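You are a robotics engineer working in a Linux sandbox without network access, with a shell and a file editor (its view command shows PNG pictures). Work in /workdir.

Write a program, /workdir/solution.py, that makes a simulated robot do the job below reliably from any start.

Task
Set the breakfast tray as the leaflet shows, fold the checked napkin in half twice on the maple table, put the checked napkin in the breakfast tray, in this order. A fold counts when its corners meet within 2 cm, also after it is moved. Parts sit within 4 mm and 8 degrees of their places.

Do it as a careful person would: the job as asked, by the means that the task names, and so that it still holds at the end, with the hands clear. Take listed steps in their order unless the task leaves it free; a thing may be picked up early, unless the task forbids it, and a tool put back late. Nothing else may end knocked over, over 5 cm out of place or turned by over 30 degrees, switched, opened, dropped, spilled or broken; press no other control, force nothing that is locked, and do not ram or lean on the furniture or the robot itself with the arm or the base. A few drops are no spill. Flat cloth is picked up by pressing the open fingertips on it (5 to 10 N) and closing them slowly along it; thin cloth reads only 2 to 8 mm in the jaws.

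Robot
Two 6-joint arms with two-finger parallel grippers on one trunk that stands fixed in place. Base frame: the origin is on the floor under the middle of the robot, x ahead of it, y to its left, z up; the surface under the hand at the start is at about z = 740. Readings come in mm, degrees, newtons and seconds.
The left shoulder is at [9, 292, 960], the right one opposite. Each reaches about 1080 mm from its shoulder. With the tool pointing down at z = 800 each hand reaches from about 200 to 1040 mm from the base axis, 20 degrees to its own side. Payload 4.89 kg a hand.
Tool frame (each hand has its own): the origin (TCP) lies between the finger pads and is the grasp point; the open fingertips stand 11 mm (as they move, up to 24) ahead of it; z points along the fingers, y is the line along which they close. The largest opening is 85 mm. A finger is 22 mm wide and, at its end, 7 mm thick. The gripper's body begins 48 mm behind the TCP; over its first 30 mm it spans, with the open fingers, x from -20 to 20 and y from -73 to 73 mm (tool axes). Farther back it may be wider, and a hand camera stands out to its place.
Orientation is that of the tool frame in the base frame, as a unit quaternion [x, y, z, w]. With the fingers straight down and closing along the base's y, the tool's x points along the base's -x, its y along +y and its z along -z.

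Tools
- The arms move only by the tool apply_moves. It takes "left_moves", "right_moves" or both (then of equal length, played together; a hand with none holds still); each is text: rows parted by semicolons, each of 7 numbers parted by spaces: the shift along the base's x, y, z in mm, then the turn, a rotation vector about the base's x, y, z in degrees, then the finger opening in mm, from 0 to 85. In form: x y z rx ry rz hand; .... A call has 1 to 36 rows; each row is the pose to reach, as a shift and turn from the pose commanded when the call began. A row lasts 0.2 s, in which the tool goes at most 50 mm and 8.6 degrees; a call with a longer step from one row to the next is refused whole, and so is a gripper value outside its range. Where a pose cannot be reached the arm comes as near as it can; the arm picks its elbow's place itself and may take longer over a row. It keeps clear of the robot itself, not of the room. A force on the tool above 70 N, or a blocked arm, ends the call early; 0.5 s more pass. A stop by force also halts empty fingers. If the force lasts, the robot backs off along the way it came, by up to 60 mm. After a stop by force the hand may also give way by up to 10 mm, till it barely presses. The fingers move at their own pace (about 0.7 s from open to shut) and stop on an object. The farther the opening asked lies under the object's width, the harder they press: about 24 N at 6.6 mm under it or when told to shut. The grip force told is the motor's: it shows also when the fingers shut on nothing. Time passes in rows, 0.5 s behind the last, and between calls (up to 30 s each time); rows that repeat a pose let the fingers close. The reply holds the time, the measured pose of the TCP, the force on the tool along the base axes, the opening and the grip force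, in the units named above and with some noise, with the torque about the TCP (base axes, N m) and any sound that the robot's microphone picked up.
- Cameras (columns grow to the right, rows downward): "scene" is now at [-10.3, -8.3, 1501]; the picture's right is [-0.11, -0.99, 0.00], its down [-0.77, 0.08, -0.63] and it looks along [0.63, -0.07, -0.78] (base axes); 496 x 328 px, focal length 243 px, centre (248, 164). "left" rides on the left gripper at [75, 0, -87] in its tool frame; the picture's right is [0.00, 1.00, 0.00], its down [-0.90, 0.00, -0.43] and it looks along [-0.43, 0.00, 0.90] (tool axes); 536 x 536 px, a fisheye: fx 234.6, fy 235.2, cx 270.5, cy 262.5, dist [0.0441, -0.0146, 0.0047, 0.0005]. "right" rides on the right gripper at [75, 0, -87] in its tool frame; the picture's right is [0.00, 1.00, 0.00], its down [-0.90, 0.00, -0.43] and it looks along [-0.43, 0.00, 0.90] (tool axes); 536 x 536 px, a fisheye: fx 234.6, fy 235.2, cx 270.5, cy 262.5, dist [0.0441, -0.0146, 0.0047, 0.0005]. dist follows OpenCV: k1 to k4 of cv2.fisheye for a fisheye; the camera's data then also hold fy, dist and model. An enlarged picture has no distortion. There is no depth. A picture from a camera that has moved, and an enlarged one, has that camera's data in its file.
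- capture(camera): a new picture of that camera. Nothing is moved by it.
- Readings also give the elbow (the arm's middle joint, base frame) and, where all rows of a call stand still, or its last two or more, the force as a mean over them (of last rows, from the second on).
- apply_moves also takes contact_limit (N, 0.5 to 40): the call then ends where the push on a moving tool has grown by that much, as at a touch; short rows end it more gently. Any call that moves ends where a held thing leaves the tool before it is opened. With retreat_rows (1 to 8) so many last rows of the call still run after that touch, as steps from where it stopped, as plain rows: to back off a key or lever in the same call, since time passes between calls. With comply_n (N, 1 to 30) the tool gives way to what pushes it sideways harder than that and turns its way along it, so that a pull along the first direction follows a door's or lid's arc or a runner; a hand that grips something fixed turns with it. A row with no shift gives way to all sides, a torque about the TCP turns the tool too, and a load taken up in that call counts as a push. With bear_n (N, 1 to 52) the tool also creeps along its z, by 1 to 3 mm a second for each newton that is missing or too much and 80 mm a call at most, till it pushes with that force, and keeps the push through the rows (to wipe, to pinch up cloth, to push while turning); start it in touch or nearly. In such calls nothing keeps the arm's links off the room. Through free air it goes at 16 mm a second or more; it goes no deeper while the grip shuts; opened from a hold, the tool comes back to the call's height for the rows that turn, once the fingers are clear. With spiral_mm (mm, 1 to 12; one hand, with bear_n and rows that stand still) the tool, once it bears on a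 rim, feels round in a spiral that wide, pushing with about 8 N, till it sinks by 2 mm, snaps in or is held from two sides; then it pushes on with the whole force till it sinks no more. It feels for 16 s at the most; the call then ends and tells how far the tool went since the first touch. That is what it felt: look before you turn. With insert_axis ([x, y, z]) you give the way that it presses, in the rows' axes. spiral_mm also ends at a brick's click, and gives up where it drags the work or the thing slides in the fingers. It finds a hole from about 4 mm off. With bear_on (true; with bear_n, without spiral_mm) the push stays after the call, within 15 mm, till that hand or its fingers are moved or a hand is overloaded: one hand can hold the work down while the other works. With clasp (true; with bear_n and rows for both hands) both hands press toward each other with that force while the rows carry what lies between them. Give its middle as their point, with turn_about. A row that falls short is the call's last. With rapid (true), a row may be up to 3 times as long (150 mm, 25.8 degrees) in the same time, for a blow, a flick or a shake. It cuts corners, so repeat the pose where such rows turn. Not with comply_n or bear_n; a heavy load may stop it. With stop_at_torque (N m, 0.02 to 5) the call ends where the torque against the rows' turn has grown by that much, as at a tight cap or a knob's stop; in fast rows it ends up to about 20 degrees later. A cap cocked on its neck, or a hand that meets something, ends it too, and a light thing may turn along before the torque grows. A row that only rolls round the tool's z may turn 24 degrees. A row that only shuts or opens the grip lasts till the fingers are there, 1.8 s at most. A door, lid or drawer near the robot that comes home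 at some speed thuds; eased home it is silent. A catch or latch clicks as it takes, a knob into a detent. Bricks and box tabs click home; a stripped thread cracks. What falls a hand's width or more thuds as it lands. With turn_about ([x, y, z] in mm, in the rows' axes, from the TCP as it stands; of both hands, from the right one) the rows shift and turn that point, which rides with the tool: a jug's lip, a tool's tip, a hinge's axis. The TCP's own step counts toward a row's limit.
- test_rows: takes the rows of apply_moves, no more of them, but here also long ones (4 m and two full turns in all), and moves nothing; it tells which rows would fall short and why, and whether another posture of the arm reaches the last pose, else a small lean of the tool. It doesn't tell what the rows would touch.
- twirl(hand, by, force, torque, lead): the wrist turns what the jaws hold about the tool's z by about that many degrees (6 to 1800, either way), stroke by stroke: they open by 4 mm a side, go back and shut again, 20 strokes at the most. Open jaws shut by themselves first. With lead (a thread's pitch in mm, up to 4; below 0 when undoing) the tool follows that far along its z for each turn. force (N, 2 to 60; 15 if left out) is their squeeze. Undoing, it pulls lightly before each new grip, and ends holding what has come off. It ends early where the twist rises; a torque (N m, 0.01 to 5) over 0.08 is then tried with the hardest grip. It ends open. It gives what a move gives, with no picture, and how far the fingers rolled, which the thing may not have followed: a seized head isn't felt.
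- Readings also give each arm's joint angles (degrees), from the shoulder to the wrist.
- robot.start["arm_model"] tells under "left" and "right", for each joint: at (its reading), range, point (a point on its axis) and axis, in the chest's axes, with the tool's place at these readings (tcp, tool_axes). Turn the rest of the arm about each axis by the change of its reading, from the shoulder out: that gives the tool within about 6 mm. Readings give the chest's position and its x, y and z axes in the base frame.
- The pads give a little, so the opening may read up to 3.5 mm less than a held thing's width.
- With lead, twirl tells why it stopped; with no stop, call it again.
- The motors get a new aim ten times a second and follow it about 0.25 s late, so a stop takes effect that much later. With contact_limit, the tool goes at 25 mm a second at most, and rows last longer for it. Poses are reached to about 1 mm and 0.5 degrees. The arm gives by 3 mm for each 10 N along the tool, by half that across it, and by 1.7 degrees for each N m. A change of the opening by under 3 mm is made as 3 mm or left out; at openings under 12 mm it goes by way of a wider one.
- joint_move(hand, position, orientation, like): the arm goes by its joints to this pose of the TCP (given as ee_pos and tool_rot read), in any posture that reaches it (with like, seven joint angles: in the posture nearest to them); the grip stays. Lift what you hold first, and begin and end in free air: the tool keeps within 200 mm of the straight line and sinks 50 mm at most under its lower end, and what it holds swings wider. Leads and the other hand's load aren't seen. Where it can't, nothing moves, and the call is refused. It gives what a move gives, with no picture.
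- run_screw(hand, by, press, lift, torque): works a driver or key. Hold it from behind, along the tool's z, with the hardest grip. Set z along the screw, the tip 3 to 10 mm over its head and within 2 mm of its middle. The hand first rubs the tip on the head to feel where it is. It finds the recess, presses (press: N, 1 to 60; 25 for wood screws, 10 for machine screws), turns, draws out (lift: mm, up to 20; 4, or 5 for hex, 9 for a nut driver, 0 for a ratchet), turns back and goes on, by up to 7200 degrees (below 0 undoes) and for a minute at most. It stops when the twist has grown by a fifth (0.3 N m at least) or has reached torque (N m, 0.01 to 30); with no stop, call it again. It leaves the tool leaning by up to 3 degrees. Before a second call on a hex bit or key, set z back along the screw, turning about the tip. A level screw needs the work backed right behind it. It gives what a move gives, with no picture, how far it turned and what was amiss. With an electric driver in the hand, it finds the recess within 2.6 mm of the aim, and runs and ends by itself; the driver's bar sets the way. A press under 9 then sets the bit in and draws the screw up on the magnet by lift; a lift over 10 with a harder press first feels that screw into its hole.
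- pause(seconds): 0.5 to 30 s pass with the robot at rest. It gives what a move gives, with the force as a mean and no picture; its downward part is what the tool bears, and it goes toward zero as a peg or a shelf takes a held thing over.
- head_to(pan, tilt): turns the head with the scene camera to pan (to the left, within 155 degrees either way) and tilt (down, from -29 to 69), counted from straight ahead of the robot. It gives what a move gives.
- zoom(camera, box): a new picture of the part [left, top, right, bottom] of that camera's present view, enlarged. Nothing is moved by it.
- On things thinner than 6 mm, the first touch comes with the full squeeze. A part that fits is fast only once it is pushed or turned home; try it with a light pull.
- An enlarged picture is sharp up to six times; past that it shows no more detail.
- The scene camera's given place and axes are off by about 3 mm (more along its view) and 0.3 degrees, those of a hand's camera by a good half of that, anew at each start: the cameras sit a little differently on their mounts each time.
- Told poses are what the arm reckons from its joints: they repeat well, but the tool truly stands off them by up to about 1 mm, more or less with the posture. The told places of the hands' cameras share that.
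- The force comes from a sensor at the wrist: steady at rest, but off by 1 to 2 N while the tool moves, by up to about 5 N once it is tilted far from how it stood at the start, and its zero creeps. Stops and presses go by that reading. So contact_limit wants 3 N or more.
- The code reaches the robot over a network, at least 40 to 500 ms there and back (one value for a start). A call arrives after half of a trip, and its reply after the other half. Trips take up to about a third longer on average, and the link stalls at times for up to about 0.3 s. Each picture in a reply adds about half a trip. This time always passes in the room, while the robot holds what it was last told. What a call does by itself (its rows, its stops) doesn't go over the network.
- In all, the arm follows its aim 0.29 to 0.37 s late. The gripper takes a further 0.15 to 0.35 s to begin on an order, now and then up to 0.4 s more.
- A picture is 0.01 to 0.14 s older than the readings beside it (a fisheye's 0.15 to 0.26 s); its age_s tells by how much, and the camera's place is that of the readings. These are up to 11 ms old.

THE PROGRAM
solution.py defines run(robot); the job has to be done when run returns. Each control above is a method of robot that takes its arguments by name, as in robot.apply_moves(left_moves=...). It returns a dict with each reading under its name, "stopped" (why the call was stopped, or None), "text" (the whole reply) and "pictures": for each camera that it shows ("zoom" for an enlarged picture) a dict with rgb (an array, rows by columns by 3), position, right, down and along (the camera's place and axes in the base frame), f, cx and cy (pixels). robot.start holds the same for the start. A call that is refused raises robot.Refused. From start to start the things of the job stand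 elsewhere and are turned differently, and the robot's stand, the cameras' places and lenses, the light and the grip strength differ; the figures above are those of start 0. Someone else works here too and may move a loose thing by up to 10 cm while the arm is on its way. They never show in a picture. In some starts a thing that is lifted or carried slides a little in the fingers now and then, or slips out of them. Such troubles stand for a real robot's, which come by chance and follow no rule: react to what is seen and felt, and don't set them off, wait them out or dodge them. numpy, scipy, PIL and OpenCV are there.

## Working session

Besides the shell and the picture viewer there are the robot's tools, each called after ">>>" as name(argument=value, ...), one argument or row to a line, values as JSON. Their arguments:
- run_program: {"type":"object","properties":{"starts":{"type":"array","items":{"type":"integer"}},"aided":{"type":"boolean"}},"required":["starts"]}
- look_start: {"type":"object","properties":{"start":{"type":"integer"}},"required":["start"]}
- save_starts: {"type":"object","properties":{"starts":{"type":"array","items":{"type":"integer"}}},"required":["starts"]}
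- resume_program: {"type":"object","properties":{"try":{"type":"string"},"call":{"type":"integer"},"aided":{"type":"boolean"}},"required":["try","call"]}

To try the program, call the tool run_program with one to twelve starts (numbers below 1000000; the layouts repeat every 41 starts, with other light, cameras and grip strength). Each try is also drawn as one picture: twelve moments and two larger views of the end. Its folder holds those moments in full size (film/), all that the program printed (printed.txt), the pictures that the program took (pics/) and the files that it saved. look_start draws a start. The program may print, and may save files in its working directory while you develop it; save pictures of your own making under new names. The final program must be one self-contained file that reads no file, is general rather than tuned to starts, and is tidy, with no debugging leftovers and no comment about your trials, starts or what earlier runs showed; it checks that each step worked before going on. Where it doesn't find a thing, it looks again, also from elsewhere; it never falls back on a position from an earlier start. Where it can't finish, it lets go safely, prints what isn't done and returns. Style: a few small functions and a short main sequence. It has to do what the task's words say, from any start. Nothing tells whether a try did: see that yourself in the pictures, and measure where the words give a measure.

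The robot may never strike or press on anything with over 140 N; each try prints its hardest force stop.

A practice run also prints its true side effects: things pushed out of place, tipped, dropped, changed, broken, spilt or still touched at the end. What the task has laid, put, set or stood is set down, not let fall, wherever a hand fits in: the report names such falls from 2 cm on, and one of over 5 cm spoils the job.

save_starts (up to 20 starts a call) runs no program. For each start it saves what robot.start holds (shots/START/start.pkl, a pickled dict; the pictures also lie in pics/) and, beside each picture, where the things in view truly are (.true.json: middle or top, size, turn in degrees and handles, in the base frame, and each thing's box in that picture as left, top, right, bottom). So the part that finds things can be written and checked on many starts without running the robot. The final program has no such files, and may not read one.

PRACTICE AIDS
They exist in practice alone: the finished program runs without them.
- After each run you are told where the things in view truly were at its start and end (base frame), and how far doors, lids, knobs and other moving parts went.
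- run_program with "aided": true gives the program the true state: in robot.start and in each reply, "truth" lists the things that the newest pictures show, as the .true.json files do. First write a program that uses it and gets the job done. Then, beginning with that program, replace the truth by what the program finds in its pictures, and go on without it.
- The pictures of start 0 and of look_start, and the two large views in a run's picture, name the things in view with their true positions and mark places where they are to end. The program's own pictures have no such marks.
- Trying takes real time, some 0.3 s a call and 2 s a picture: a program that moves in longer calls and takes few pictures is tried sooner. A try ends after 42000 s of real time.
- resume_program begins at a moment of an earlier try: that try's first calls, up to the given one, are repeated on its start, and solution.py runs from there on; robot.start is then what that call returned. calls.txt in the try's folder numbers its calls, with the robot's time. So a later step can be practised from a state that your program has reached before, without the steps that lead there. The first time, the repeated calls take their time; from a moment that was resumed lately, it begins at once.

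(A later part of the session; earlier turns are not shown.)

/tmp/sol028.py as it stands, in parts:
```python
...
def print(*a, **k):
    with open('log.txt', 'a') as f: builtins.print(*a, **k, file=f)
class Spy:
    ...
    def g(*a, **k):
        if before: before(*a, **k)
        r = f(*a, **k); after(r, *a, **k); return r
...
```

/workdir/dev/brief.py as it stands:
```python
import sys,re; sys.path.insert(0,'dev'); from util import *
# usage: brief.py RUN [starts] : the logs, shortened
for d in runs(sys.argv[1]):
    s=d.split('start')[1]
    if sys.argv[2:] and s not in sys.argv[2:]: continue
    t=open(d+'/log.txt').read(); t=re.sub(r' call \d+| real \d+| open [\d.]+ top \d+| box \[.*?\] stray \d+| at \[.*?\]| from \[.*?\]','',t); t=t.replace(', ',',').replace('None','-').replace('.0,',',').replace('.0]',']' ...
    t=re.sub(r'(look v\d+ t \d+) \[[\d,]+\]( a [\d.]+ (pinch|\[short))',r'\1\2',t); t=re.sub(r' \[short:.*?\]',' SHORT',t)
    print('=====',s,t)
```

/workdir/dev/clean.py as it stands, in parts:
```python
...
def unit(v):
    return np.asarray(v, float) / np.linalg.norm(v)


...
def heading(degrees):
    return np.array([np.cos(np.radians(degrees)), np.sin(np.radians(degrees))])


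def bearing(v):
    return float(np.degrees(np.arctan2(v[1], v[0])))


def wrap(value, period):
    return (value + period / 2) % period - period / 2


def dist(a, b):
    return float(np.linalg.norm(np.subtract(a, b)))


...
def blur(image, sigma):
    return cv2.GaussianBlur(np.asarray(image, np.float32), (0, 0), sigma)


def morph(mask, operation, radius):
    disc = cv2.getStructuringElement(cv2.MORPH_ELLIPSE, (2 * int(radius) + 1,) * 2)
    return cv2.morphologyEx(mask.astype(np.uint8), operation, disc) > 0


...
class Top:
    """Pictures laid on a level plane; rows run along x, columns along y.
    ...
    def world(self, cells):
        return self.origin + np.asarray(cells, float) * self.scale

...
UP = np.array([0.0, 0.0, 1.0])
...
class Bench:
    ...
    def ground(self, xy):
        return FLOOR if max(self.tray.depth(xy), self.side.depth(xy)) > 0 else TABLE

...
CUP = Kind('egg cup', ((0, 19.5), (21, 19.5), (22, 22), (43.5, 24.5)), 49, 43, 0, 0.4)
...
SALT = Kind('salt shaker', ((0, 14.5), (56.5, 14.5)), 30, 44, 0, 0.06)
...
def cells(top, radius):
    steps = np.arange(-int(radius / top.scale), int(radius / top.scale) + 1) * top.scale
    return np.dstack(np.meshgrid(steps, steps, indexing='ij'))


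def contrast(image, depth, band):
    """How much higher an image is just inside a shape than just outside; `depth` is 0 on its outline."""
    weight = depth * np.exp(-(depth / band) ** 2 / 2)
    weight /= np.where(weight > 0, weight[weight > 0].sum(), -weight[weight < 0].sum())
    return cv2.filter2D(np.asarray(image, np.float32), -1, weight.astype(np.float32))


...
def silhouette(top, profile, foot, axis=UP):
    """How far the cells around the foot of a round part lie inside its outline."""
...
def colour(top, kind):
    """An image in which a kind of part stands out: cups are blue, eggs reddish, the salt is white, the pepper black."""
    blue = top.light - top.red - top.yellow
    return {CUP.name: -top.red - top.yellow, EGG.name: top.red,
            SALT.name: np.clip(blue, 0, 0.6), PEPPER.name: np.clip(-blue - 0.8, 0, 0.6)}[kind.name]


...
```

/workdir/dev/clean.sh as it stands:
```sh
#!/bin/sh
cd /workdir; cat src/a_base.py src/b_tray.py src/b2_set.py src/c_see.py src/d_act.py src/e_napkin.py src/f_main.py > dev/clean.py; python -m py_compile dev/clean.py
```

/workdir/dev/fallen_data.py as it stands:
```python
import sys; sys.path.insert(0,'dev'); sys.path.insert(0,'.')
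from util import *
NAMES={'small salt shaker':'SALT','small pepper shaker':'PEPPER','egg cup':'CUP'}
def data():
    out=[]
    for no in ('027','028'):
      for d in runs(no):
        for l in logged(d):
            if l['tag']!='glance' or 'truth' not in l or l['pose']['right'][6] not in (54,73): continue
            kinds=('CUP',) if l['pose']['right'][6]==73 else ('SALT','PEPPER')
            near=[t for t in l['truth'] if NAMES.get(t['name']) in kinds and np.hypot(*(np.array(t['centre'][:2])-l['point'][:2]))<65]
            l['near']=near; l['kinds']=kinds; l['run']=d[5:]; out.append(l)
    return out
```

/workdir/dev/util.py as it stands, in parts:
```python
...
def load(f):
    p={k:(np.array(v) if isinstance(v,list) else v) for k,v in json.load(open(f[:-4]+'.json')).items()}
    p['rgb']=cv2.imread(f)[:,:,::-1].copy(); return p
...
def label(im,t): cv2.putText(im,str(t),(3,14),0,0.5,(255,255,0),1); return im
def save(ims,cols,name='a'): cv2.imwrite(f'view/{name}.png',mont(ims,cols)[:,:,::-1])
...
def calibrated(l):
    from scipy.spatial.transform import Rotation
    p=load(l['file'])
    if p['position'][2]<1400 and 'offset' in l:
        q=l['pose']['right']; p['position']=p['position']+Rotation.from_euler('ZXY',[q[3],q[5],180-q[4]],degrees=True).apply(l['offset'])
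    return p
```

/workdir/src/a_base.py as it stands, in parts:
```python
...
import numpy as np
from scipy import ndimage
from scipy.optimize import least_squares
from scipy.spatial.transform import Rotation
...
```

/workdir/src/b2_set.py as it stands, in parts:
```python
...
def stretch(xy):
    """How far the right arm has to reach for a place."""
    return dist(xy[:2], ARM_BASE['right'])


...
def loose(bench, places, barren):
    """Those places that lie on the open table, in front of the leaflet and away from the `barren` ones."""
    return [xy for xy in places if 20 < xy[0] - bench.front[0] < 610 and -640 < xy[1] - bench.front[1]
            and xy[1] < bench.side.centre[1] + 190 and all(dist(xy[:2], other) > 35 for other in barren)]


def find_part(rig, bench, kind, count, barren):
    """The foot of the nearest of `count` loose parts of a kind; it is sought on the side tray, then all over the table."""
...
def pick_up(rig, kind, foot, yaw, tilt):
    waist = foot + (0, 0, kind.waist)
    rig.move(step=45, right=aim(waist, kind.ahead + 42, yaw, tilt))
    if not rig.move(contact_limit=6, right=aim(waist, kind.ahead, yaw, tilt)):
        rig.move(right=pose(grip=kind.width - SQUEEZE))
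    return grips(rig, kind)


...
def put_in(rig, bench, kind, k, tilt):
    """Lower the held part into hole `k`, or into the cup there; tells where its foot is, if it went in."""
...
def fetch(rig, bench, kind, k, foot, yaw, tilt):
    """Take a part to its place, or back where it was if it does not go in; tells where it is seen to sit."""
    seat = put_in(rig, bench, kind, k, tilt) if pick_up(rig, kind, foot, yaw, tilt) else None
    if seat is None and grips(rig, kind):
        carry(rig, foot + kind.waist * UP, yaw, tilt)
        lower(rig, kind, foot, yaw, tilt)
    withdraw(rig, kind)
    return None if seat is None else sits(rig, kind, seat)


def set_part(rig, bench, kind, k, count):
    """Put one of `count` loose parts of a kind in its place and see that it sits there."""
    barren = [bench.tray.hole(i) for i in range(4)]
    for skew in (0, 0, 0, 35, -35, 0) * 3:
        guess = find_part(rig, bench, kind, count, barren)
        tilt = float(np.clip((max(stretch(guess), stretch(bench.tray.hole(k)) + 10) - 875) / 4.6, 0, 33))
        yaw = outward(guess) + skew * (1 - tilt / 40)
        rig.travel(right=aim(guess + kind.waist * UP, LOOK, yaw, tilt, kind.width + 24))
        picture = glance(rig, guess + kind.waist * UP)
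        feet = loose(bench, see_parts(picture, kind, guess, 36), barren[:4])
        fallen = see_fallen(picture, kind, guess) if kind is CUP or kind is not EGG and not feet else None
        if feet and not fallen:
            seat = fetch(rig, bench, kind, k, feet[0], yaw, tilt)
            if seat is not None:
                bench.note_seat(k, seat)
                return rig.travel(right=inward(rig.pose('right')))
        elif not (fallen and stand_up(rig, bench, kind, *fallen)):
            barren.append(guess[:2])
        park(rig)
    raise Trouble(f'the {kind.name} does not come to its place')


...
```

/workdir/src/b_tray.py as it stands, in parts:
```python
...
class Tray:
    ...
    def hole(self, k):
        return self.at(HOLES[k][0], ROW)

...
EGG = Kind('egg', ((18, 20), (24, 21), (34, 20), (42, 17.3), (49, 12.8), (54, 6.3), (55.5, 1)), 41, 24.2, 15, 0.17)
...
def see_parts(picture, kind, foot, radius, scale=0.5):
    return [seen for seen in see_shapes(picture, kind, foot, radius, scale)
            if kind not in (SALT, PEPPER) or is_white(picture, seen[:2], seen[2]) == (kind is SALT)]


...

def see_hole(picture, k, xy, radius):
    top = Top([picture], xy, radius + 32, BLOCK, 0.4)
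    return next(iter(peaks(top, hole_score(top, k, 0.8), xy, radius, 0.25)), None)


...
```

View /workdir/view/a.png

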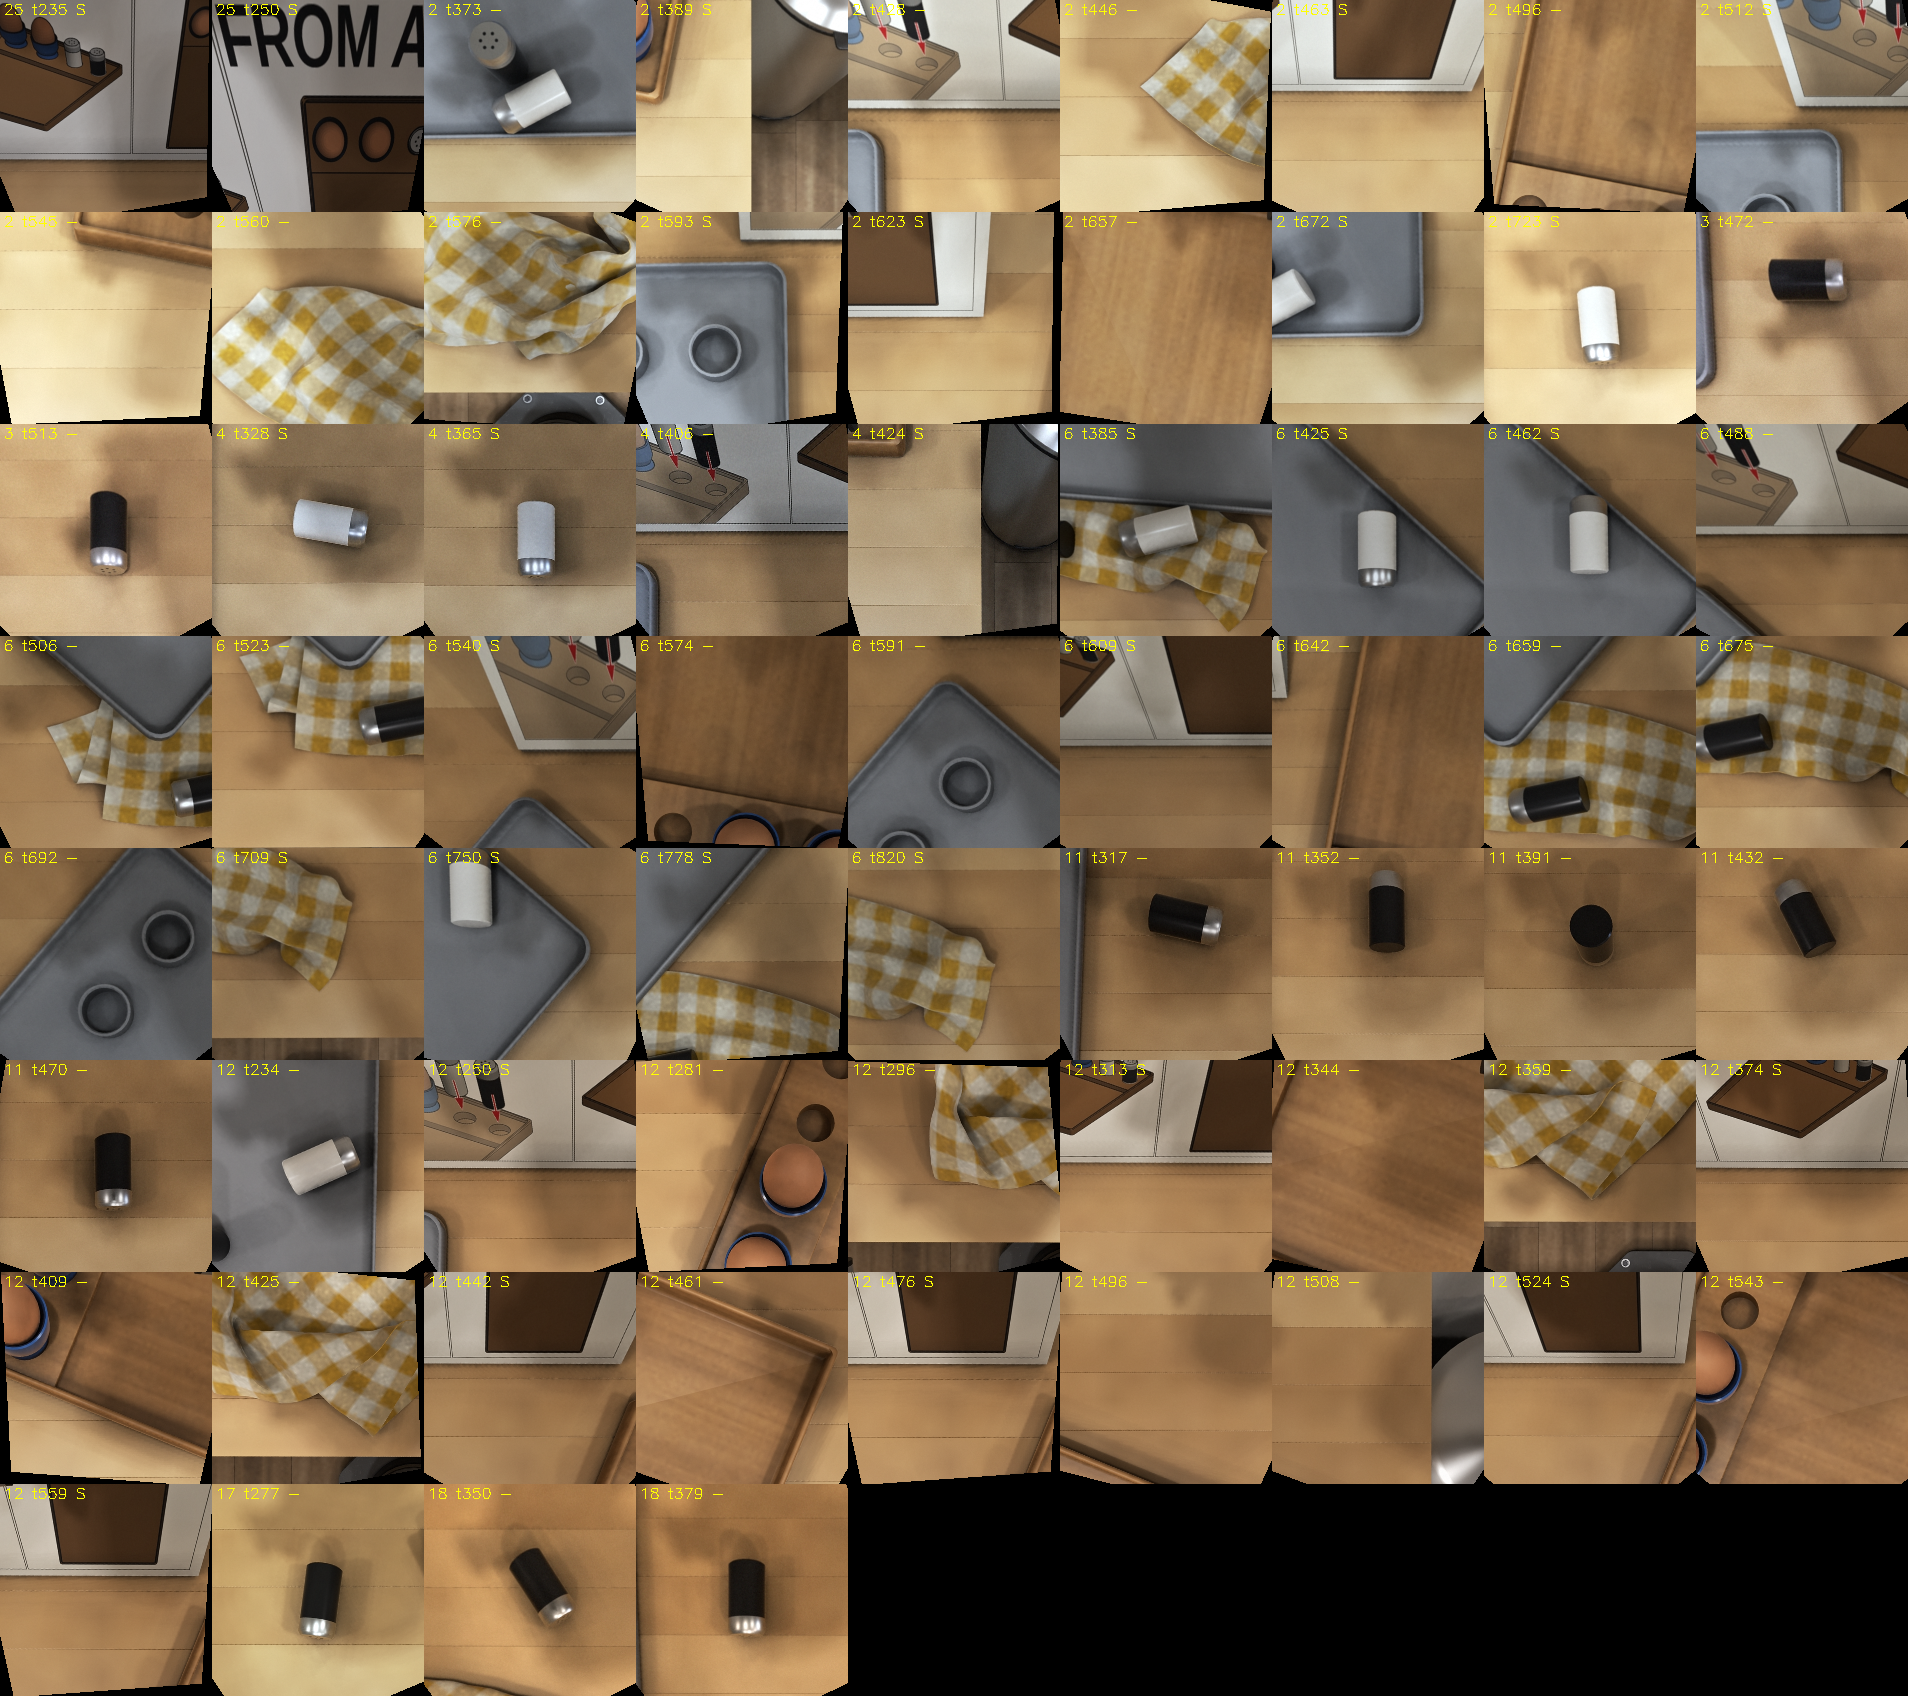

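```bash
cd /workdir && cat > dev/t_fallen.py <<'E'
import sys; sys.path.insert(0,'dev'); sys.path.insert(0,'.')
from fallen_data import *; import clean as S, time
from clean import *
def see_fallen(picture, kind, ground, W=0.15):
    top = Top([picture], ground, 85, ground[2] + 20, 0.8)
    body = kind.profile if kind is CUP else ((0, 14.5), (44.5, 14.5))
    image = colour(top, kind) if kind is CUP else (top.light - top.red - top.yellow) * (1 if kind is SALT else -1)
    edges = np.minimum(np.linalg.norm(np.gradient(np.log(blur(top.rgb, 1) + 8), axis=(0, 1)), axis=(0, 3)) * 10, 1)
    grid = cells(top, 75)

    def fit(axis):
        middle = ground + UP * (kind.height / 2 if axis[2] else np.mean(np.transpose(kind.profile)[1]))
        foot = middle - axis * kind.height / 2
        depth = silhouette(top, body, foot, axis)
        angles = np.angle((grid - grid[depth > 0].mean(0)) @ (1, 1j) / np.exp(1j * np.arctan2(axis[1], axis[0])), deg=True)
        score = np.min([contrast(image, depth * (np.abs(wrap(angles - a, 360)) < 45), 2) for a in (70, 125, 180, -125, -70)], 0)
        line = np.exp(-silhouette(top, kind.profile, foot, axis) ** 2 / 2).astype(np.float32)
        total = (score + W * cv2.filter2D(edges.astype(np.float32), -1, line / line.sum())) * morph(top.seen, cv2.MORPH_ERODE, 12)
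        cell = np.unravel_index(total.argmax(), total.shape)
        return total.max(), np.r_[top.world(cell) + (middle - foot)[:2], middle[2]], axis, score[cell]

    return max(map(fit, [UP, -UP] + [np.r_[heading(a), 0] for a in range(0, 360, 10)]), key=lambda f: f[0])
rows={}
for l in data():
    for kn in l['kinds']:
        kind=getattr(S,kn); g=np.array(l['point'])-(0,0,kind.waist); p=calibrated(l)
        ts=[t for t in l['truth'] if NAMES.get(t['name'])==kn and np.hypot(*(np.array(t['centre'][:2])-g[:2]))<100]
        if kn!='CUP' and any(t['tilt']<30 for t in ts) and l['start']>5: continue
        tot,m,ax,sc=see_fallen(p,kind,g,float(sys.argv[1]))
        t=min(ts,key=lambda t:dist(t['centre'][:2],m[:2])) if ts else None
        if t is None or dist(t['centre'][:2],m[:2])>25: rows.setdefault((kn,'false'),[]).append((round(float(tot),2),l['run'][9:],round(l['t']),int(ax[2])))
        elif t['tilt']<30: rows.setdefault((kn,'upright'),[]).append((round(float(tot),2),int(ax[2])))
        else: rows.setdefault((kn,'fallen'),[]).append((round(float(tot),2),l['run'][9:],round(l['t']),round(dist(t['centre'][:2],m[:2]),1),int(ax[2]),round(wrap(bearing(ax)-t['yaw']+90,360))))
for k in sorted(rows): print(k,len(rows[k]),sorted(rows[k])[::-1][:8] if k[1]=='false' else sorted(rows[k]) if k[1]=='fallen' else (min(rows[k]),[r for r in rows[k] if r[1]!=1]))
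E
time python dev/t_fallen.py 0.5
```

```text
Still running in the background as job /tmp/bash_jobs.1000/d2006875f669 (pid 13768).
```

```bash
cd /workdir && cat /tmp/bash_jobs.1000/d2006875f669/stdout /tmp/bash_jobs.1000/d2006875f669/stderr; python dev/brief.py 028 14 17 | awk '/=====/{print $1,$2; p=0} /^TRAY/{p=1} p' | grep -A1 -B1 -E '^half|^ held|=====' | cut -c1-230 | head -60
```

```text
('CUP', 'fallen') 11 [(1.21, '18', 101, 0.4, 0, 11), (1.26, '9', 131, 2.0, 0, 0), (1.31, '6', 161, 0.5, 0, -4), (1.32, '9', 173, 0.8, 0, 1), (1.35, '14', 109, 1.7, 0, 3), (1.36, '14', 142, 2.4, 0, 5), (1.36, '18', 132, 1.9, 0, 7), (1.36, '2', 125, 1.4, 0, 5), (1.36, '6', 127, 1.1, 0, 7), (1.39, '2', 158, 0.4, 0, 8), (1.39, '8', 137, 0.8, 0, 5)]
('CUP', 'upright') 61 ((1.01, -1), [(1.26, -1), (1.25, -1), (1.23, -1), (1.01, -1), (1.17, -1), (1.21, -1), (1.21, -1), (1.22, -1), (1.22, 0), (1.06, -1), (1.07, -1), (1.18, -1), (1.17, -1), (1.27, -1), (1.3, -1), (1.21, -1), (1.17, -1), (1.27, -1), (1.32, -1), (1.28, -1), (1.21, -1), (1.21, -1), (1.21, -1), (1.21, -1), (1.16, -1), (1.09, 0), (1.26, -1), (1.24, -1), (1.18, 0), (1.23, -1), (1.25, -1), (1.22, -1), (1.3, -1), (1.25, -1), (1.24, -1), (1.23, -1), (1.25, -1), (1.27, -1), (1.19, -1), (1.2, -1), (1.22, -1), (1.24, -1), (1.24, -1), (1.23, -1), (1.22, -1), (1.22, -1)])
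('PEPPER', 'fallen') 14 [(0.97, '11', 391, 2.3, -1, -55), (1.07, '3', 513, 3.6, 0, 0), (1.13, '11', 432, 12.2, 0, -177), (1.19, '3', 472, 17.9, 0, -180), (1.24, '18', 350, 18.0, 0, 177), (1.24, '6', 506, 3.2, 0, 81), (1.27, '11', 317, 1.3, 0, 3), (1.29, '11', 470, 17.3, 0, 179), (1.34, '17', 277, 16.7, 0, 178), (1.34, '6', 523, 13.6, 0, 1), (1.37, '11', 352, 1.8, 0, -1), (1.39, '18', 379, 16.1, 0, -180), (1.45, '6', 659, 3.4, 0, -179), (1.51, '6', 675, 2.2, 0, -179)]
('PEPPER', 'false') 59 [(1.47, '25', 250, 0), (1.14, '25', 235, 0), (1.0, '6', 778, 0), (0.94, '6', 385, 0), (0.94, '12', 296, 0), (0.9, '6', 574, 0), (0.85, '2', 576, 0), (0.85, '12', 425, 0)]
('PEPPER', 'upright') 11 ((0.37, 0), [(0.64, 0), (0.37, 0), (0.71, 0), (0.69, 0), (0.68, 0), (0.65, 0), (0.62, 0), (0.38, 0)])
('SALT', 'fallen') 10 [(0.96, '2', 672, 4.3, 0, -18), (1.0, '6', 462, 1.7, 0, 177), (1.05, '12', 234, 13.5, 0, 176), (1.05, '6', 425, 2.1, 0, -180), (1.05, '6', 750, 9.2, 0, -3), (1.22, '4', 365, 2.0, 0, 0), (1.29, '6', 385, 1.4, 0, 176), (1.35, '2', 723, 1.0, 0, 5), (1.35, '4', 328, 1.6, 0, 0), (1.43, '2', 373, 0.2, 0, 2)]
('SALT', 'false') 86 [(1.27, '25', 250, 0), (1.17, '12', 250, 0), (1.14, '4', 406, 0), (1.11, '4', 54, 0), (1.01, '2', 496, 0), (1.0, '6', 488, 0), (0.95, '4', 424, 0), (0.91, '12', 359, 0)]
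('SALT', 'upright') 4 ((0.43, -1), [(0.45, -1), (0.43, -1), (0.49, 0), (0.65, -1)])

real	11m55.659s
user	9m51.595s
sys	2m3.808s
===== 14
TRAY t 355.4
--
look v6 t 392 [115,259,171,134,199,247] a 0.57 [[29,-51,1],[-47,-137,2],[-72,121,1],[91,68,1]] pinch [2.3,2.1] hold 232 p385 flaws [6,2] turn 6/6 >262 w [2.3,2.1]
half v8 t 414 [158,292,153,289,327,332] w [2.3,2.1] seen [[28,151],[24,-137]] true [[22,-137,1],[160,-144,77],[164,148,76],[29,152,5]]
 held t 418 w [2.3,2.1] [18,278,35,288,294,272] [[-31,-276,1],[-29,-260,8],[2,16,2],[-33,12,6]] tip z 10 lean [ 0. -0.] un [2.3,2.1]
check v9 t 426 [21,277,30,287,293,270] a 0.47 [[2,-149,1],[-10,-132,7],[18,144,1],[-10,138,6]]
--
 scooped t 468 w [2.1,85.1] [24,272,30,285,288,267] [[1,-17,10],[-10,4,4],[96,255,1],[67,260,6]] tip z 2 lean [ 0. 55.] pinch [0] un [0] pinch [0] un [0] pinch [1.2]
half v13 t 511 [25,221,16,238,230,228] w [2.1,1.2] seen [[-7,40],[5,-89]] true [[176,69,149],[177,82,128],[-9,49,14],[-8,38,2]]
 held t 515 w [2.1,1.2] [24,24,21,26,25,34] [[-13,-4,25],[0,11,11],[-22,6,4],[-20,-15,2]] tip z 11 lean [25. 45.] un [1.2]
 slip t 521 w [2.1,41.6] [24,24,21,27,24,35] [[-14,-4,25],[-1,11,11],[-23,5,5],[-21,-16,2]] tip z 11 lean [25. 45.]
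--
look v17 t 604 a 0.65 pinch [2.3,2.3] hold 251 p376 flaws [6,3] turn 5/5 >262 w [2.3,2.3]
half v19 t 626 [294,149,294,174,324,346] w [2.3,2.3] seen [[28,136],[44,-153]] true [[25,138,1],[43,-155,1],[160,-142,93],[170,152,96]]
 held t 630 w [2.3,2.3] [294,19,293,30,289,300] [[-32,14,1],[-15,-280,1],[2,-273,6],[-3,20,3]] tip z 12 lean [0. 0.] un [2.3,2.3]
check v20 t 638 [292,19,281,35,273,298] a 0.45 [[-16,139,1],[2,-152,1],[-4,-134,2],[18,146,1]]
--
 scooped t 680 w [1.6,85.1] [286,21,271,35,270,287] [[85,256,1],[-1,-17,12],[-1,0,0],[118,244,2]] tip z 2 lean [ 0. 55.] pinch [1.2]
half v24 t 702 [256,190,215,102,231,288] w [1.6,1.2] seen [[-29,73],[-37,-51]] true [[-33,75,2],[176,69,150],[162,-48,1],[-52,-25,1]]
 held t 706 w [1.6,1.2] [29,208,164,100,207,118] [[-26,-14,2],[-14,-1,25],[108,-170,28],[-43,-113,1]] tip z 11 lean [25. 45.] un [1.2]
 slip t 712 w [1.6,42.1] [29,214,174,100,214,117] [[-26,-14,1],[-14,-2,25],[121,-168,23],[-43,-113,1]] tip z 11 lean [25. 45.]
--

===== 17
TRAY t 340.5
--
look v8 t 442 [37,282,111,274,276,293] a 0.54 [[27,129,2],[-6,145,1],[-66,-131,1],[44,-144,2]] pinch [10,1.9] hold 254 p368 flaws [3,2] turn -30/-30 >263 w [7.6,1.9]
half v9 t 465 [59,272,98,239,284,211] w [7.6,1.9] seen - true [[136,132,53],[148,107,1],[161,-148,94],[203,-95,23]]
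half v10 t 472 [58,273,99,231,286,203] w [7.6,1.9] seen - true [[141,133,52],[148,107,1],[161,-149,94],[193,-90,21]] un [7.6,1.9]
look v11 t 483 a 0.30 pinch [2.4,7.9] un [2.4,2.9] hold 133 p166 flaws [2,-] turn 14/14 LAY
--
look v19 t 718 [173,256,177,256,324,295] a 0.63 [[94,132,5],[-79,124,14],[-96,-131,5],[81,-124,12]] pinch [1.9,6] hold 232 p383 flaws [7,3] turn -3/-3 >262 w [1.9,1.9]
half v21 t 741 [165,277,149,274,339,294] w [1.9,1.9] seen - true [[22,162,1],[162,143,87],[166,-134,80],[42,-111,1]]
half v23 t 752 [157,278,148,273,336,293] w [1.9,1.9] seen [[28,165],[41,-122]] true [[30,164,1],[160,145,87],[166,-133,79],[42,-109,1]]
 held t 755 w [1.9,1.9] [35,278,21,274,284,270] [[-50,12,1],[-15,13,2],[26,-262,2],[6,-256,1]] tip z 10 lean [ 0. -0.] un [1.9,1.9]
check v24 t 763 [24,279,20,279,285,275] a 0.47 [[-48,134,1],[-27,134,13],[47,-134,2],[27,-134,1]]
--
 scooped t 806 w [1.2,85.2] [22,278,21,282,283,279] [[69,265,1],[85,258,14],[38,-16,6],[18,-12,0]] tip z 2 lean [-0. 50.] pinch [2.9]
half v28 t 828 [86,256,75,237,234,256] w [1.2,2.9] seen - true [[-25,68,6],[-32,-18,1],[203,66,59],[177,57,129]]
half v30 t 837 [92,233,77,237,237,233] w [1.2,2.9] seen - true [[-27,64,6],[-4,-25,8],[204,67,58],[176,59,129]]
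half v32 t 845 [89,232,78,238,236,233] w [1.2,2.9] seen - true [[-27,67,6],[-6,-20,6],[203,67,57],[176,57,129]]
 held t 850 w [1.2,2.9] [89,118,71,42,109,76] [[-39,-5,6],[-19,-92,6],[70,-15,3],[0,-19,11]] tip z 11 lean [25. 45.] un [2.9]
 slip t 856 w [1.2,42] [92,122,72,44,112,78] [[-42,-1,6],[-27,-92,3],[69,-17,3],[-2,-19,12]] tip z 11 lean [25. 45.]
```

```bash
cd /workdir && cat > dev/t_fallen.py <<'E'
import os; os.environ['OMP_NUM_THREADS']=os.environ['OPENBLAS_NUM_THREADS']='1'
import sys; sys.path.insert(0,'dev'); sys.path.insert(0,'.')
from fallen_data import *; import clean as S, time
from clean import *
from multiprocessing import Pool
cv2.setNumThreads(1)
def sil(top, profile, foot, axis=UP):
    side, turns = unit(np.cross(axis, (1, 1, 1))), np.array([heading(a) for a in range(0, 360, 10)])
    ring = turns @ np.array([side, np.cross(axis, side)])
    rays = np.vstack([foot + height * axis + radius * ring for height, radius in profile]) - top.eye
    points = top.eye[:2] + rays[:, :2] * (top.z - top.eye[2]) / rays[:, 2:] - foot[:2]
    return np.min((points @ turns.T).max(0) - cells(top, 60) @ turns.T, axis=-1)
def see_fallen(picture, kind, ground):
    top = Top([picture], ground, 85, ground[2] + 20, 1.0)
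    body = ((0, 14.5), (44.5, 14.5))
    image = (top.light - top.red - top.yellow) * (1 if kind is SALT else -1)
    grid = cells(top, 60); ok = morph(top.seen, cv2.MORPH_ERODE, 10)
    def fit(axis):
        middle = ground + UP * (kind.height / 2 if axis[2] else np.mean(np.transpose(kind.profile)[1]))
        foot = middle - axis * kind.height / 2
        depth, whole = sil(top, body, foot, axis), sil(top, kind.profile, foot, axis)
        angles = np.angle((grid - grid[depth > 0].mean(0)) @ (1, 1j) / np.exp(1j * np.arctan2(axis[1], axis[0])), deg=True)
        sides = np.array([contrast(image, depth * (np.abs(wrap(angles - a, 360)) < 35), 2) for a in (60, 120, 180, -120, -60)])
        score = sides.min(0) * ok
        cell = np.unravel_index(score.argmax(), score.shape)
        inner = image[np.clip(cell[0] + np.argwhere(depth > 3)[:, 0] - 60, 0, 169), np.clip(cell[1] + np.argwhere(depth > 3)[:, 1] - 60, 0, 169)]
        return dict(score=score.max(), m=np.r_[top.world(cell) + (middle - foot)[:2], middle[2]], axis=axis, sides=sides[:, cell[0], cell[1]], std=inner.std(), mean=inner.mean(),
                    tint=[np.median(np.abs(c[np.clip(cell[0] + np.argwhere(depth > 3)[:, 0] - 60, 0, 169), np.clip(cell[1] + np.argwhere(depth > 3)[:, 1] - 60, 0, 169)])) for c in (top.yellow,)],
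                    cap=contrast(-top.yellow, whole, 2)[cell], cap2=contrast(top.light, whole, 2)[cell])
    return [fit(a) for a in [-UP] + [np.r_[heading(a), 0] for a in range(0, 360, 10)]]
def job(a):
    l,kn=a; kind=getattr(S,kn); g=np.array(l['point'])-(0,0,kind.waist)
    return l['run'],l['t'],kn,[t for t in l['truth'] if NAMES.get(t['name'])==kn and np.hypot(*(np.array(t['centre'][:2])-g[:2]))<110],see_fallen(calibrated(l),kind,g)
J=[(l,kn) for l in data() if l['kinds']!=('CUP',) and not(any(t['tilt']<30 for t in l['near']) and not any(t['tilt']>30 for t in l['near'])) for kn in l['kinds']]
with Pool(2) as P: R=P.map(job,J)
pickle.dump(R,open('/tmp/fallen.pkl','wb'))
rows={}
for run,t0,kn,ts,F in R:
    f=max(F,key=lambda f:f['score']); t=min(ts,key=lambda t:dist(t['centre'][:2],f['m'][:2])) if ts else None
    k='false' if t is None or dist(t['centre'][:2],f['m'][:2])>25 else 'upright' if t['tilt']<30 else 'fallen'
    rows.setdefault((kn,k),[]).append((round(float(f['score']),2),run[9:],round(t0),round(float(f['std']),2),int(f['axis'][2]))+((round(dist(t['centre'][:2],f['m'][:2]),1),round(wrap(bearing(f['axis'])-t['yaw']+90,360))) if k=='fallen' else ()))
for k in sorted(rows): print(k,len(rows[k]),sorted(rows[k])[::-1][:10] if k[1]=='false' else sorted(rows[k]))
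E
time python dev/t_fallen.py
```

```text
('PEPPER', 'fallen') 14 [(0.49, '11', 391, 0.34, 0, 16.0, 125), (0.68, '11', 432, 0.19, 0, 13.8, -177), (0.69, '3', 513, 0.33, 0, 18.5, -180), (0.74, '3', 472, 0.29, 0, 16.9, -180), (0.76, '11', 470, 0.18, 0, 16.3, 179), (0.77, '6', 506, 0.47, 0, 13.7, -99), (0.79, '18', 350, 0.2, 0, 17.9, 177), (0.81, '11', 317, 0.26, 0, 13.1, -177), (0.83, '6', 523, 0.38, 0, 13.8, 1), (0.9, '11', 352, 0.13, 0, 12.9, 179), (0.9, '6', 659, 0.43, 0, 3.1, -179), (0.92, '17', 277, 0.17, 0, 16.6, 178), (0.94, '18', 379, 0.14, 0, 17.1, -180), (0.99, '6', 675, 0.33, 0, 11.1, 1)]
('PEPPER', 'false') 52 [(0.94, '25', 250, 0.83, 0), (0.7, '12', 296, 0.29, 0), (0.6, '12', 425, 0.33, 0), (0.54, '6', 574, 0.87, 0), (0.54, '6', 385, 0.71, 0), (0.53, '6', 778, 0.82, 0), (0.46, '2', 576, 0.52, 0), (0.45, '25', 235, 0.26, 0), (0.41, '4', 406, 0.1, 0), (0.41, '12', 313, 0.63, 0)]
('PEPPER', 'upright') 1 [(0.34, '2', 373, 0.6, 0)]
('SALT', 'fallen') 10 [(0.52, '2', 672, 0.13, 0, 6.7, -28), (0.55, '6', 462, 0.06, 0, 10.7, -3), (0.56, '6', 425, 0.09, 0, 1.5, -180), (0.57, '12', 234, 0.08, 0, 13.3, 176), (0.62, '6', 750, 0.06, 0, 11.5, -3), (0.73, '4', 365, 0.09, 0, 2.2, 0), (0.75, '6', 385, 0.13, 0, 2.0, 176), (0.84, '4', 328, 0.12, 0, 1.5, 0), (0.9, '2', 723, 0.24, 0, 0.4, -5), (0.95, '2', 373, 0.12, 0, 0.5, 2)]
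('SALT', 'false') 57 [(0.87, '25', 250, 0.82, -1), (0.63, '4', 406, 1.1, 0), (0.61, '12', 250, 1.39, 0), (0.59, '4', 424, 1.16, 0), (0.54, '12', 359, 0.23, 0), (0.53, '2', 496, 0.14, 0), (0.5, '6', 488, 0.1, 0), (0.46, '12', 508, 0.39, 0), (0.44, '12', 296, 0.38, 0), (0.41, '12', 425, 0.56, -1)]
real	1m10.404s
user	1m55.482s
sys	0m20.561s
```

```bash
cd /workdir && cat > dev/t_fallen.py <<'E'
import os; os.environ['OMP_NUM_THREADS']=os.environ['OPENBLAS_NUM_THREADS']='1'
import sys; sys.path.insert(0,'dev'); sys.path.insert(0,'.')
from fallen_data import *; import clean as S, time
from clean import *
from scipy import signal
from multiprocessing import Pool
cv2.setNumThreads(1)
def sil(top, profile, foot, axis=UP):
    side, turns = unit(np.cross(axis, (1, 1, 1))), np.array([heading(a) for a in range(0, 360, 10)])
    ring = turns @ np.array([side, np.cross(axis, side)])
    rays = np.vstack([foot + height * axis + radius * ring for height, radius in profile]) - top.eye
    points = top.eye[:2] + rays[:, :2] * (top.z - top.eye[2]) / rays[:, 2:] - foot[:2]
    return np.min((points @ turns.T).max(0) - cells(top, 75) @ turns.T, axis=-1)
def slope(image, full=1e-9):
    rise = np.dstack(np.gradient(image)) @ (1, 1j)
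    return rise / np.maximum(np.abs(rise), full)
def traced(slopes, depth, power=1):
    line = np.exp(-depth ** 2 / 2)
    return signal.correlate(slopes, slope(depth) ** power * line / line.sum(), 'same', 'fft').real
def see_fallen(picture, kind, ground):
    top = Top([picture], ground, 85, ground[2] + 20, 1.0)
    body = kind.profile if kind is CUP else ((0, 14.5), (44.5, 14.5))
    image = -top.red - top.yellow if kind is CUP else (top.light - top.red - top.yellow) * (1 if kind is SALT else -1)
    ok = morph(top.seen, cv2.MORPH_ERODE, 3)
    own = slope(image, 0.06) * ok; any_ = sum(slope(c, 0.03) ** 2 for c in (top.light, top.yellow)) / 2 * ok
    def fit(axis):
        middle = ground + UP * (kind.height / 2 if axis[2] else np.mean(np.transpose(kind.profile)[1]))
        foot = middle - axis * kind.height / 2
        depth, whole = sil(top, body, foot, axis), sil(top, kind.profile, foot, axis)
        a, b = traced(own, depth), traced(any_, whole, 2)
        out = {}
        for w in (0, 0.5, 1, 2):
            cell = np.unravel_index((a + w * b).argmax(), a.shape)
            out[w] = dict(score=(a + w * b).max() / (1 + w), m=np.r_[top.world(cell) + (middle - foot)[:2], middle[2]], axis=axis, a=a[cell], b=b[cell])
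        return out
    return [fit(a) for a in [UP, -UP] + [np.r_[heading(a), 0] for a in range(0, 360, 10)]]
def job(a):
    l,kn=a; kind=getattr(S,kn); g=np.array(l['point'])-(0,0,kind.waist)
    return l['run'],l['t'],kn,[t for t in l['truth'] if NAMES.get(t['name'])==kn and np.hypot(*(np.array(t['centre'][:2])-g[:2]))<110],see_fallen(calibrated(l),kind,g)
J=[(l,kn) for l in data() if l['kinds']==('CUP',) and l['run'][:3]=='028' or l['kinds']!=('CUP',) and not(any(t['tilt']<30 for t in l['near']) and not any(t['tilt']>30 for t in l['near'])) for kn in l['kinds']]
with Pool(2) as P: R=P.map(job,J,1)
pickle.dump(R,open('/tmp/fallen.pkl','wb'))
for w in (0.5,1):
  rows={}; print('W',w)
  for run,t0,kn,ts,F in R:
    f=max((f[w] for f in F),key=lambda f:f['score']); t=min(ts,key=lambda t:dist(t['centre'][:2],f['m'][:2])) if ts else None
    k='false' if t is None or dist(t['centre'][:2],f['m'][:2])>25 else 'upright' if t['tilt']<30 else 'fallen'
    rows.setdefault((kn,k),[]).append((round(float(f['score']),2),run[9:],round(t0),int(f['axis'][2]))+((round(dist(t['centre'][:2],f['m'][:2]),1),round(wrap(bearing(f['axis'])-t['yaw']+90,360))) if k=='fallen' else ()))
  for k in sorted(rows): print(k,len(rows[k]),str(sorted(rows[k])[::-1][:6] if k[1]=='false' else [r for r in rows[k] if r[3]!=1] if k[1]=='upright' else sorted(rows[k])).replace(' ','').replace("'",''))
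E
time python dev/t_fallen.py
```

```text
W 0.5
('CUP', 'fallen') 11 [(0.71,18,101,0,2.1,11),(0.76,6,161,0,0.6,6),(0.78,14,142,0,0.2,5),(0.78,18,132,0,1.7,7),(0.84,9,131,0,1.0,0),(0.86,9,173,0,0.2,1),(0.87,6,127,0,1.7,7),(0.88,14,109,0,1.5,3),(0.89,2,125,0,1.7,5),(0.89,2,158,0,1.4,8),(0.91,8,137,0,0.6,5)]
('CUP', 'upright') 33 []
('PEPPER', 'fallen') 13 [(0.52,6,523,0,13.8,1),(0.66,3,513,0,8.0,0),(0.69,6,675,0,12.1,1),(0.7,3,472,0,1.4,0),(0.7,6,659,0,11.9,1),(0.71,18,350,0,1.9,-3),(0.72,11,470,0,1.8,-1),(0.72,17,277,0,1.8,-2),(0.76,11,317,0,1.4,3),(0.79,11,432,0,1.6,3),(0.79,18,379,0,2.7,0),(0.83,11,391,-1,1.2,-55),(0.84,11,352,0,1.5,-1)]
('PEPPER', 'false') 53 [(0.59,6,820,0),(0.55,2,446,0),(0.55,12,425,0),(0.52,12,296,0),(0.51,2,463,0),(0.5,6,709,0)]
('PEPPER', 'upright') 1 [(0.52,2,373,0)]
('SALT', 'fallen') 10 [(0.48,2,672,0,1.4,2),(0.65,6,425,0,16.1,0),(0.73,2,723,0,0.8,5),(0.73,4,365,0,0.3,0),(0.75,12,234,0,0.8,-4),(0.77,6,750,0,4.4,177),(0.8,6,385,0,0.9,176),(0.81,2,373,0,0.5,2),(0.82,4,328,0,1.8,0),(0.83,6,462,0,1.2,177)]
('SALT', 'false') 57 [(0.58,6,675,0),(0.57,6,778,0),(0.57,6,659,0),(0.56,6,709,0),(0.55,2,560,0),(0.55,12,359,0)]
W 1
('CUP', 'fallen') 11 [(0.67,18,101,0,3.0,11),(0.73,6,161,0,0.6,6),(0.75,14,142,0,0.2,5),(0.75,18,132,0,1.7,7),(0.84,9,131,0,1.0,0),(0.85,6,127,0,1.7,7),(0.85,9,173,0,0.2,1),(0.86,14,109,0,1.5,3),(0.88,2,158,0,1.4,8),(0.89,2,125,0,1.7,5),(0.91,8,137,0,0.6,5)]
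('CUP', 'upright') 33 []
('PEPPER', 'fallen') 13 [(0.48,6,523,0,13.8,1),(0.64,3,513,0,1.2,0),(0.64,6,659,0,0.7,-179),(0.64,6,675,0,11.1,1),(0.68,17,277,0,1.8,-2),(0.68,18,350,0,1.9,-3),(0.68,3,472,0,1.4,0),(0.69,11,470,0,1.8,-1),(0.72,11,317,0,1.4,3),(0.73,11,432,0,1.6,3),(0.76,18,379,0,2.7,0),(0.78,11,352,0,1.5,-1),(0.8,11,391,-1,1.2,-55)]
('PEPPER', 'false') 53 [(0.53,6,820,0),(0.49,2,463,0),(0.49,2,446,0),(0.49,12,425,0),(0.46,2,389,0),(0.45,6,540,0)]
('PEPPER', 'upright') 1 [(0.47,2,373,0)]
('SALT', 'fallen') 10 [(0.43,2,672,0,2.7,2),(0.61,6,425,0,2.1,-180),(0.68,6,750,0,4.4,177),(0.7,12,234,0,0.8,-4),(0.72,2,723,0,0.8,5),(0.72,4,365,0,1.2,0),(0.74,2,373,0,0.5,2),(0.74,6,385,0,0.9,176),(0.76,6,462,0,1.2,177),(0.81,4,328,0,1.8,0)]
('SALT', 'false') 57 [(0.55,6,675,0),(0.54,6,778,0),(0.54,6,659,0),(0.51,6,820,0),(0.51,2,463,0),(0.5,6,709,0)]
real	1m31.389s
user	2m17.273s
sys	0m40.511s
```

```bash
cd /workdir && python - <<'E'
import pickle,numpy as np
R=pickle.load(open('/tmp/fallen.pkl','rb')); rows={}
for run,t0,kn,ts,F in R:
    f=max((f[1] for f in F),key=lambda f:f['score']); d=min([np.hypot(*(np.array(t['centre'][:2])-f['m'][:2])) for t in ts]+[99])
    rows.setdefault((kn,d<25),[]).append((round(float(f['a']),2),round(float(f['score']),2)))
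for k in sorted(rows): print(k,sorted(rows[k])[:14] if k[1] else sorted(rows[k])[::-1][:8])
E
```

```text
('CUP', np.True_) [(0.77, 0.67), (0.82, 0.73), (0.84, 0.75), (0.84, 0.75), (0.84, 0.84), (0.89, 0.85), (0.9, 0.85), (0.9, 0.86), (0.9, 0.89), (0.92, 0.88), (0.93, 0.91), (0.94, 0.92), (0.94, 0.93), (0.95, 0.93)]
('PEPPER', False) [(0.7, 0.53), (0.68, 0.49), (0.67, 0.49), (0.65, 0.42), (0.64, 0.45), (0.61, 0.45), (0.59, 0.44), (0.59, 0.44)]
('PEPPER', np.True_) [(0.59, 0.64), (0.61, 0.48), (0.62, 0.47), (0.73, 0.68), (0.75, 0.64), (0.77, 0.69), (0.78, 0.64), (0.79, 0.68), (0.81, 0.68), (0.84, 0.72), (0.87, 0.76), (0.9, 0.73), (0.9, 0.8), (0.95, 0.78)]
('SALT', False) [(0.69, 0.5), (0.67, 0.49), (0.66, 0.49), (0.65, 0.55), (0.62, 0.54), (0.62, 0.54), (0.62, 0.5), (0.6, 0.38)]
('SALT', np.True_) [(0.57, 0.43), (0.7, 0.61), (0.72, 0.72), (0.75, 0.72), (0.84, 0.81), (0.86, 0.7), (0.92, 0.74), (0.95, 0.68), (0.95, 0.74), (0.97, 0.76)]
```

```bash
cd /workdir && python - <<'E'
import re
p='src/b_tray.py'; s=open(p).read()
a=s.index('def see_fallen'); b=s.index('def see_hole')
s=s[:a]+'''def slopes(image, steep=1e-9):
    """The directions in which an image rises, as complex numbers; they are shorter than 1 where it is not `steep`."""
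    rise = np.dstack(np.gradient(image)) @ (1, 1j)
    return rise / np.maximum(np.abs(rise), steep)


def traced(edges, depth, power):
    """How well edges follow a shape's outline: with `power` 1 they rise toward its inside, with 2 either way."""
    line = np.exp(-depth ** 2 / 2)
    return signal.correlate(edges, slopes(depth) ** power * line / line.sum(), 'same', 'fft').real


def see_fallen(picture, kind, ground):
    """The middle of a cup or shaker near a place and the way from its foot to its top, if it does not stand upright."""
    top = Top([picture], ground, 85, ground[2] + 20)
    inside, blue = morph(top.seen, cv2.MORPH_ERODE, 3), -top.red - top.yellow
    body = kind.profile if kind is CUP else ((0, 14.5), (44.5, 14.5))
    own = inside * slopes(blue if kind is CUP else (blue + top.light) * (1 if kind is SALT else -1), 0.06)
    every = inside * (slopes(top.light, 0.03) ** 2 + slopes(top.yellow, 0.03) ** 2) / 2

    def fit(axis):
        middle = ground + UP * (kind.height / 2 if axis[2] else np.mean(np.transpose(kind.profile)[1]))
        foot = middle - axis * kind.height / 2
        score = traced(own, silhouette(top, body, foot, axis), 1) + traced(every, silhouette(top, kind.profile, foot, axis), 2)
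        found = top.world(np.unravel_index(score.argmax(), score.shape))
        return score.max() / 2, np.r_[found + (middle - foot)[:2], middle[2]], axis

    score, middle, axis = max(map(fit, [UP, -UP] + [np.r_[heading(a), 0] for a in range(0, 360, 10)]), key=lambda f: f[0])
    return (middle, axis) if score > 0.57 and axis[2] < 1 else None


'''+s[b:]
open(p,'w').write(s)
p='src/a_base.py'; s=open(p).read(); s=s.replace('from scipy import ndimage\n','from scipy import ndimage, signal\n'); open(p,'w').write(s)
p='src/b2_set.py'; s=open(p).read()
s=s.replace("20 < xy[0] - bench.front[0] < 610","20 < xy[0] - bench.front[0] < 580")
s=s.replace('''    seat = put_in(rig, bench, kind, k, tilt) if pick_up(rig, kind, foot, yaw, tilt) else None
''','''    lift = UP * tilt / 6.5 * (kind is EGG)      # keeps the low edge of tilted fingers above the ring that an egg stands in
    seat = put_in(rig, bench, kind, k, tilt) if pick_up(rig, kind, foot + lift, yaw, tilt) else None
''')
a=s.index('    barren = [bench.tray.hole(i) for i in range(4)]'); b=s.index('        tilt = float(np.clip((max(stretch(guess)')
s=s[:a]+'''    barren = []
    for attempt, skew in enumerate((0, 0, -35, 35, 0, 0) * 3):
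        holes, barren = [bench.tray.hole(i) for i in range(4)], barren if attempt % 4 else []
        guess = find_part(rig, bench, kind, count, holes + barren)
'''+s[b:]
s=s.replace("feet = loose(bench, see_parts(picture, kind, guess, 36), barren[:4])","feet = loose(bench, see_parts(picture, kind, guess, 36), holes)")
open(p,'w').write(s)
E
sh dev/clean.sh
python - <<'E'
import sys; sys.path.insert(0,'dev')
from util import *
ims=[]
for s,vs in ((14,(6,9,17,20)),(17,(19,24)),(3,(16,19)),(15,(9,12)),(8,(11,16))):
    for v in vs:
        im=cv2.imread(f'runs/028_start{s}/v{v:02d}.png')[:,:,::-1]; h=im.shape[0]; m=(h-400)//2; im=im[m:h-m,m:h-m]
        ims.append(label(cv2.resize(im,(470,470),interpolation=cv2.INTER_CUBIC),f'{s} v{v}'))
save(ims,4)
E
```

```text
(no output)
```

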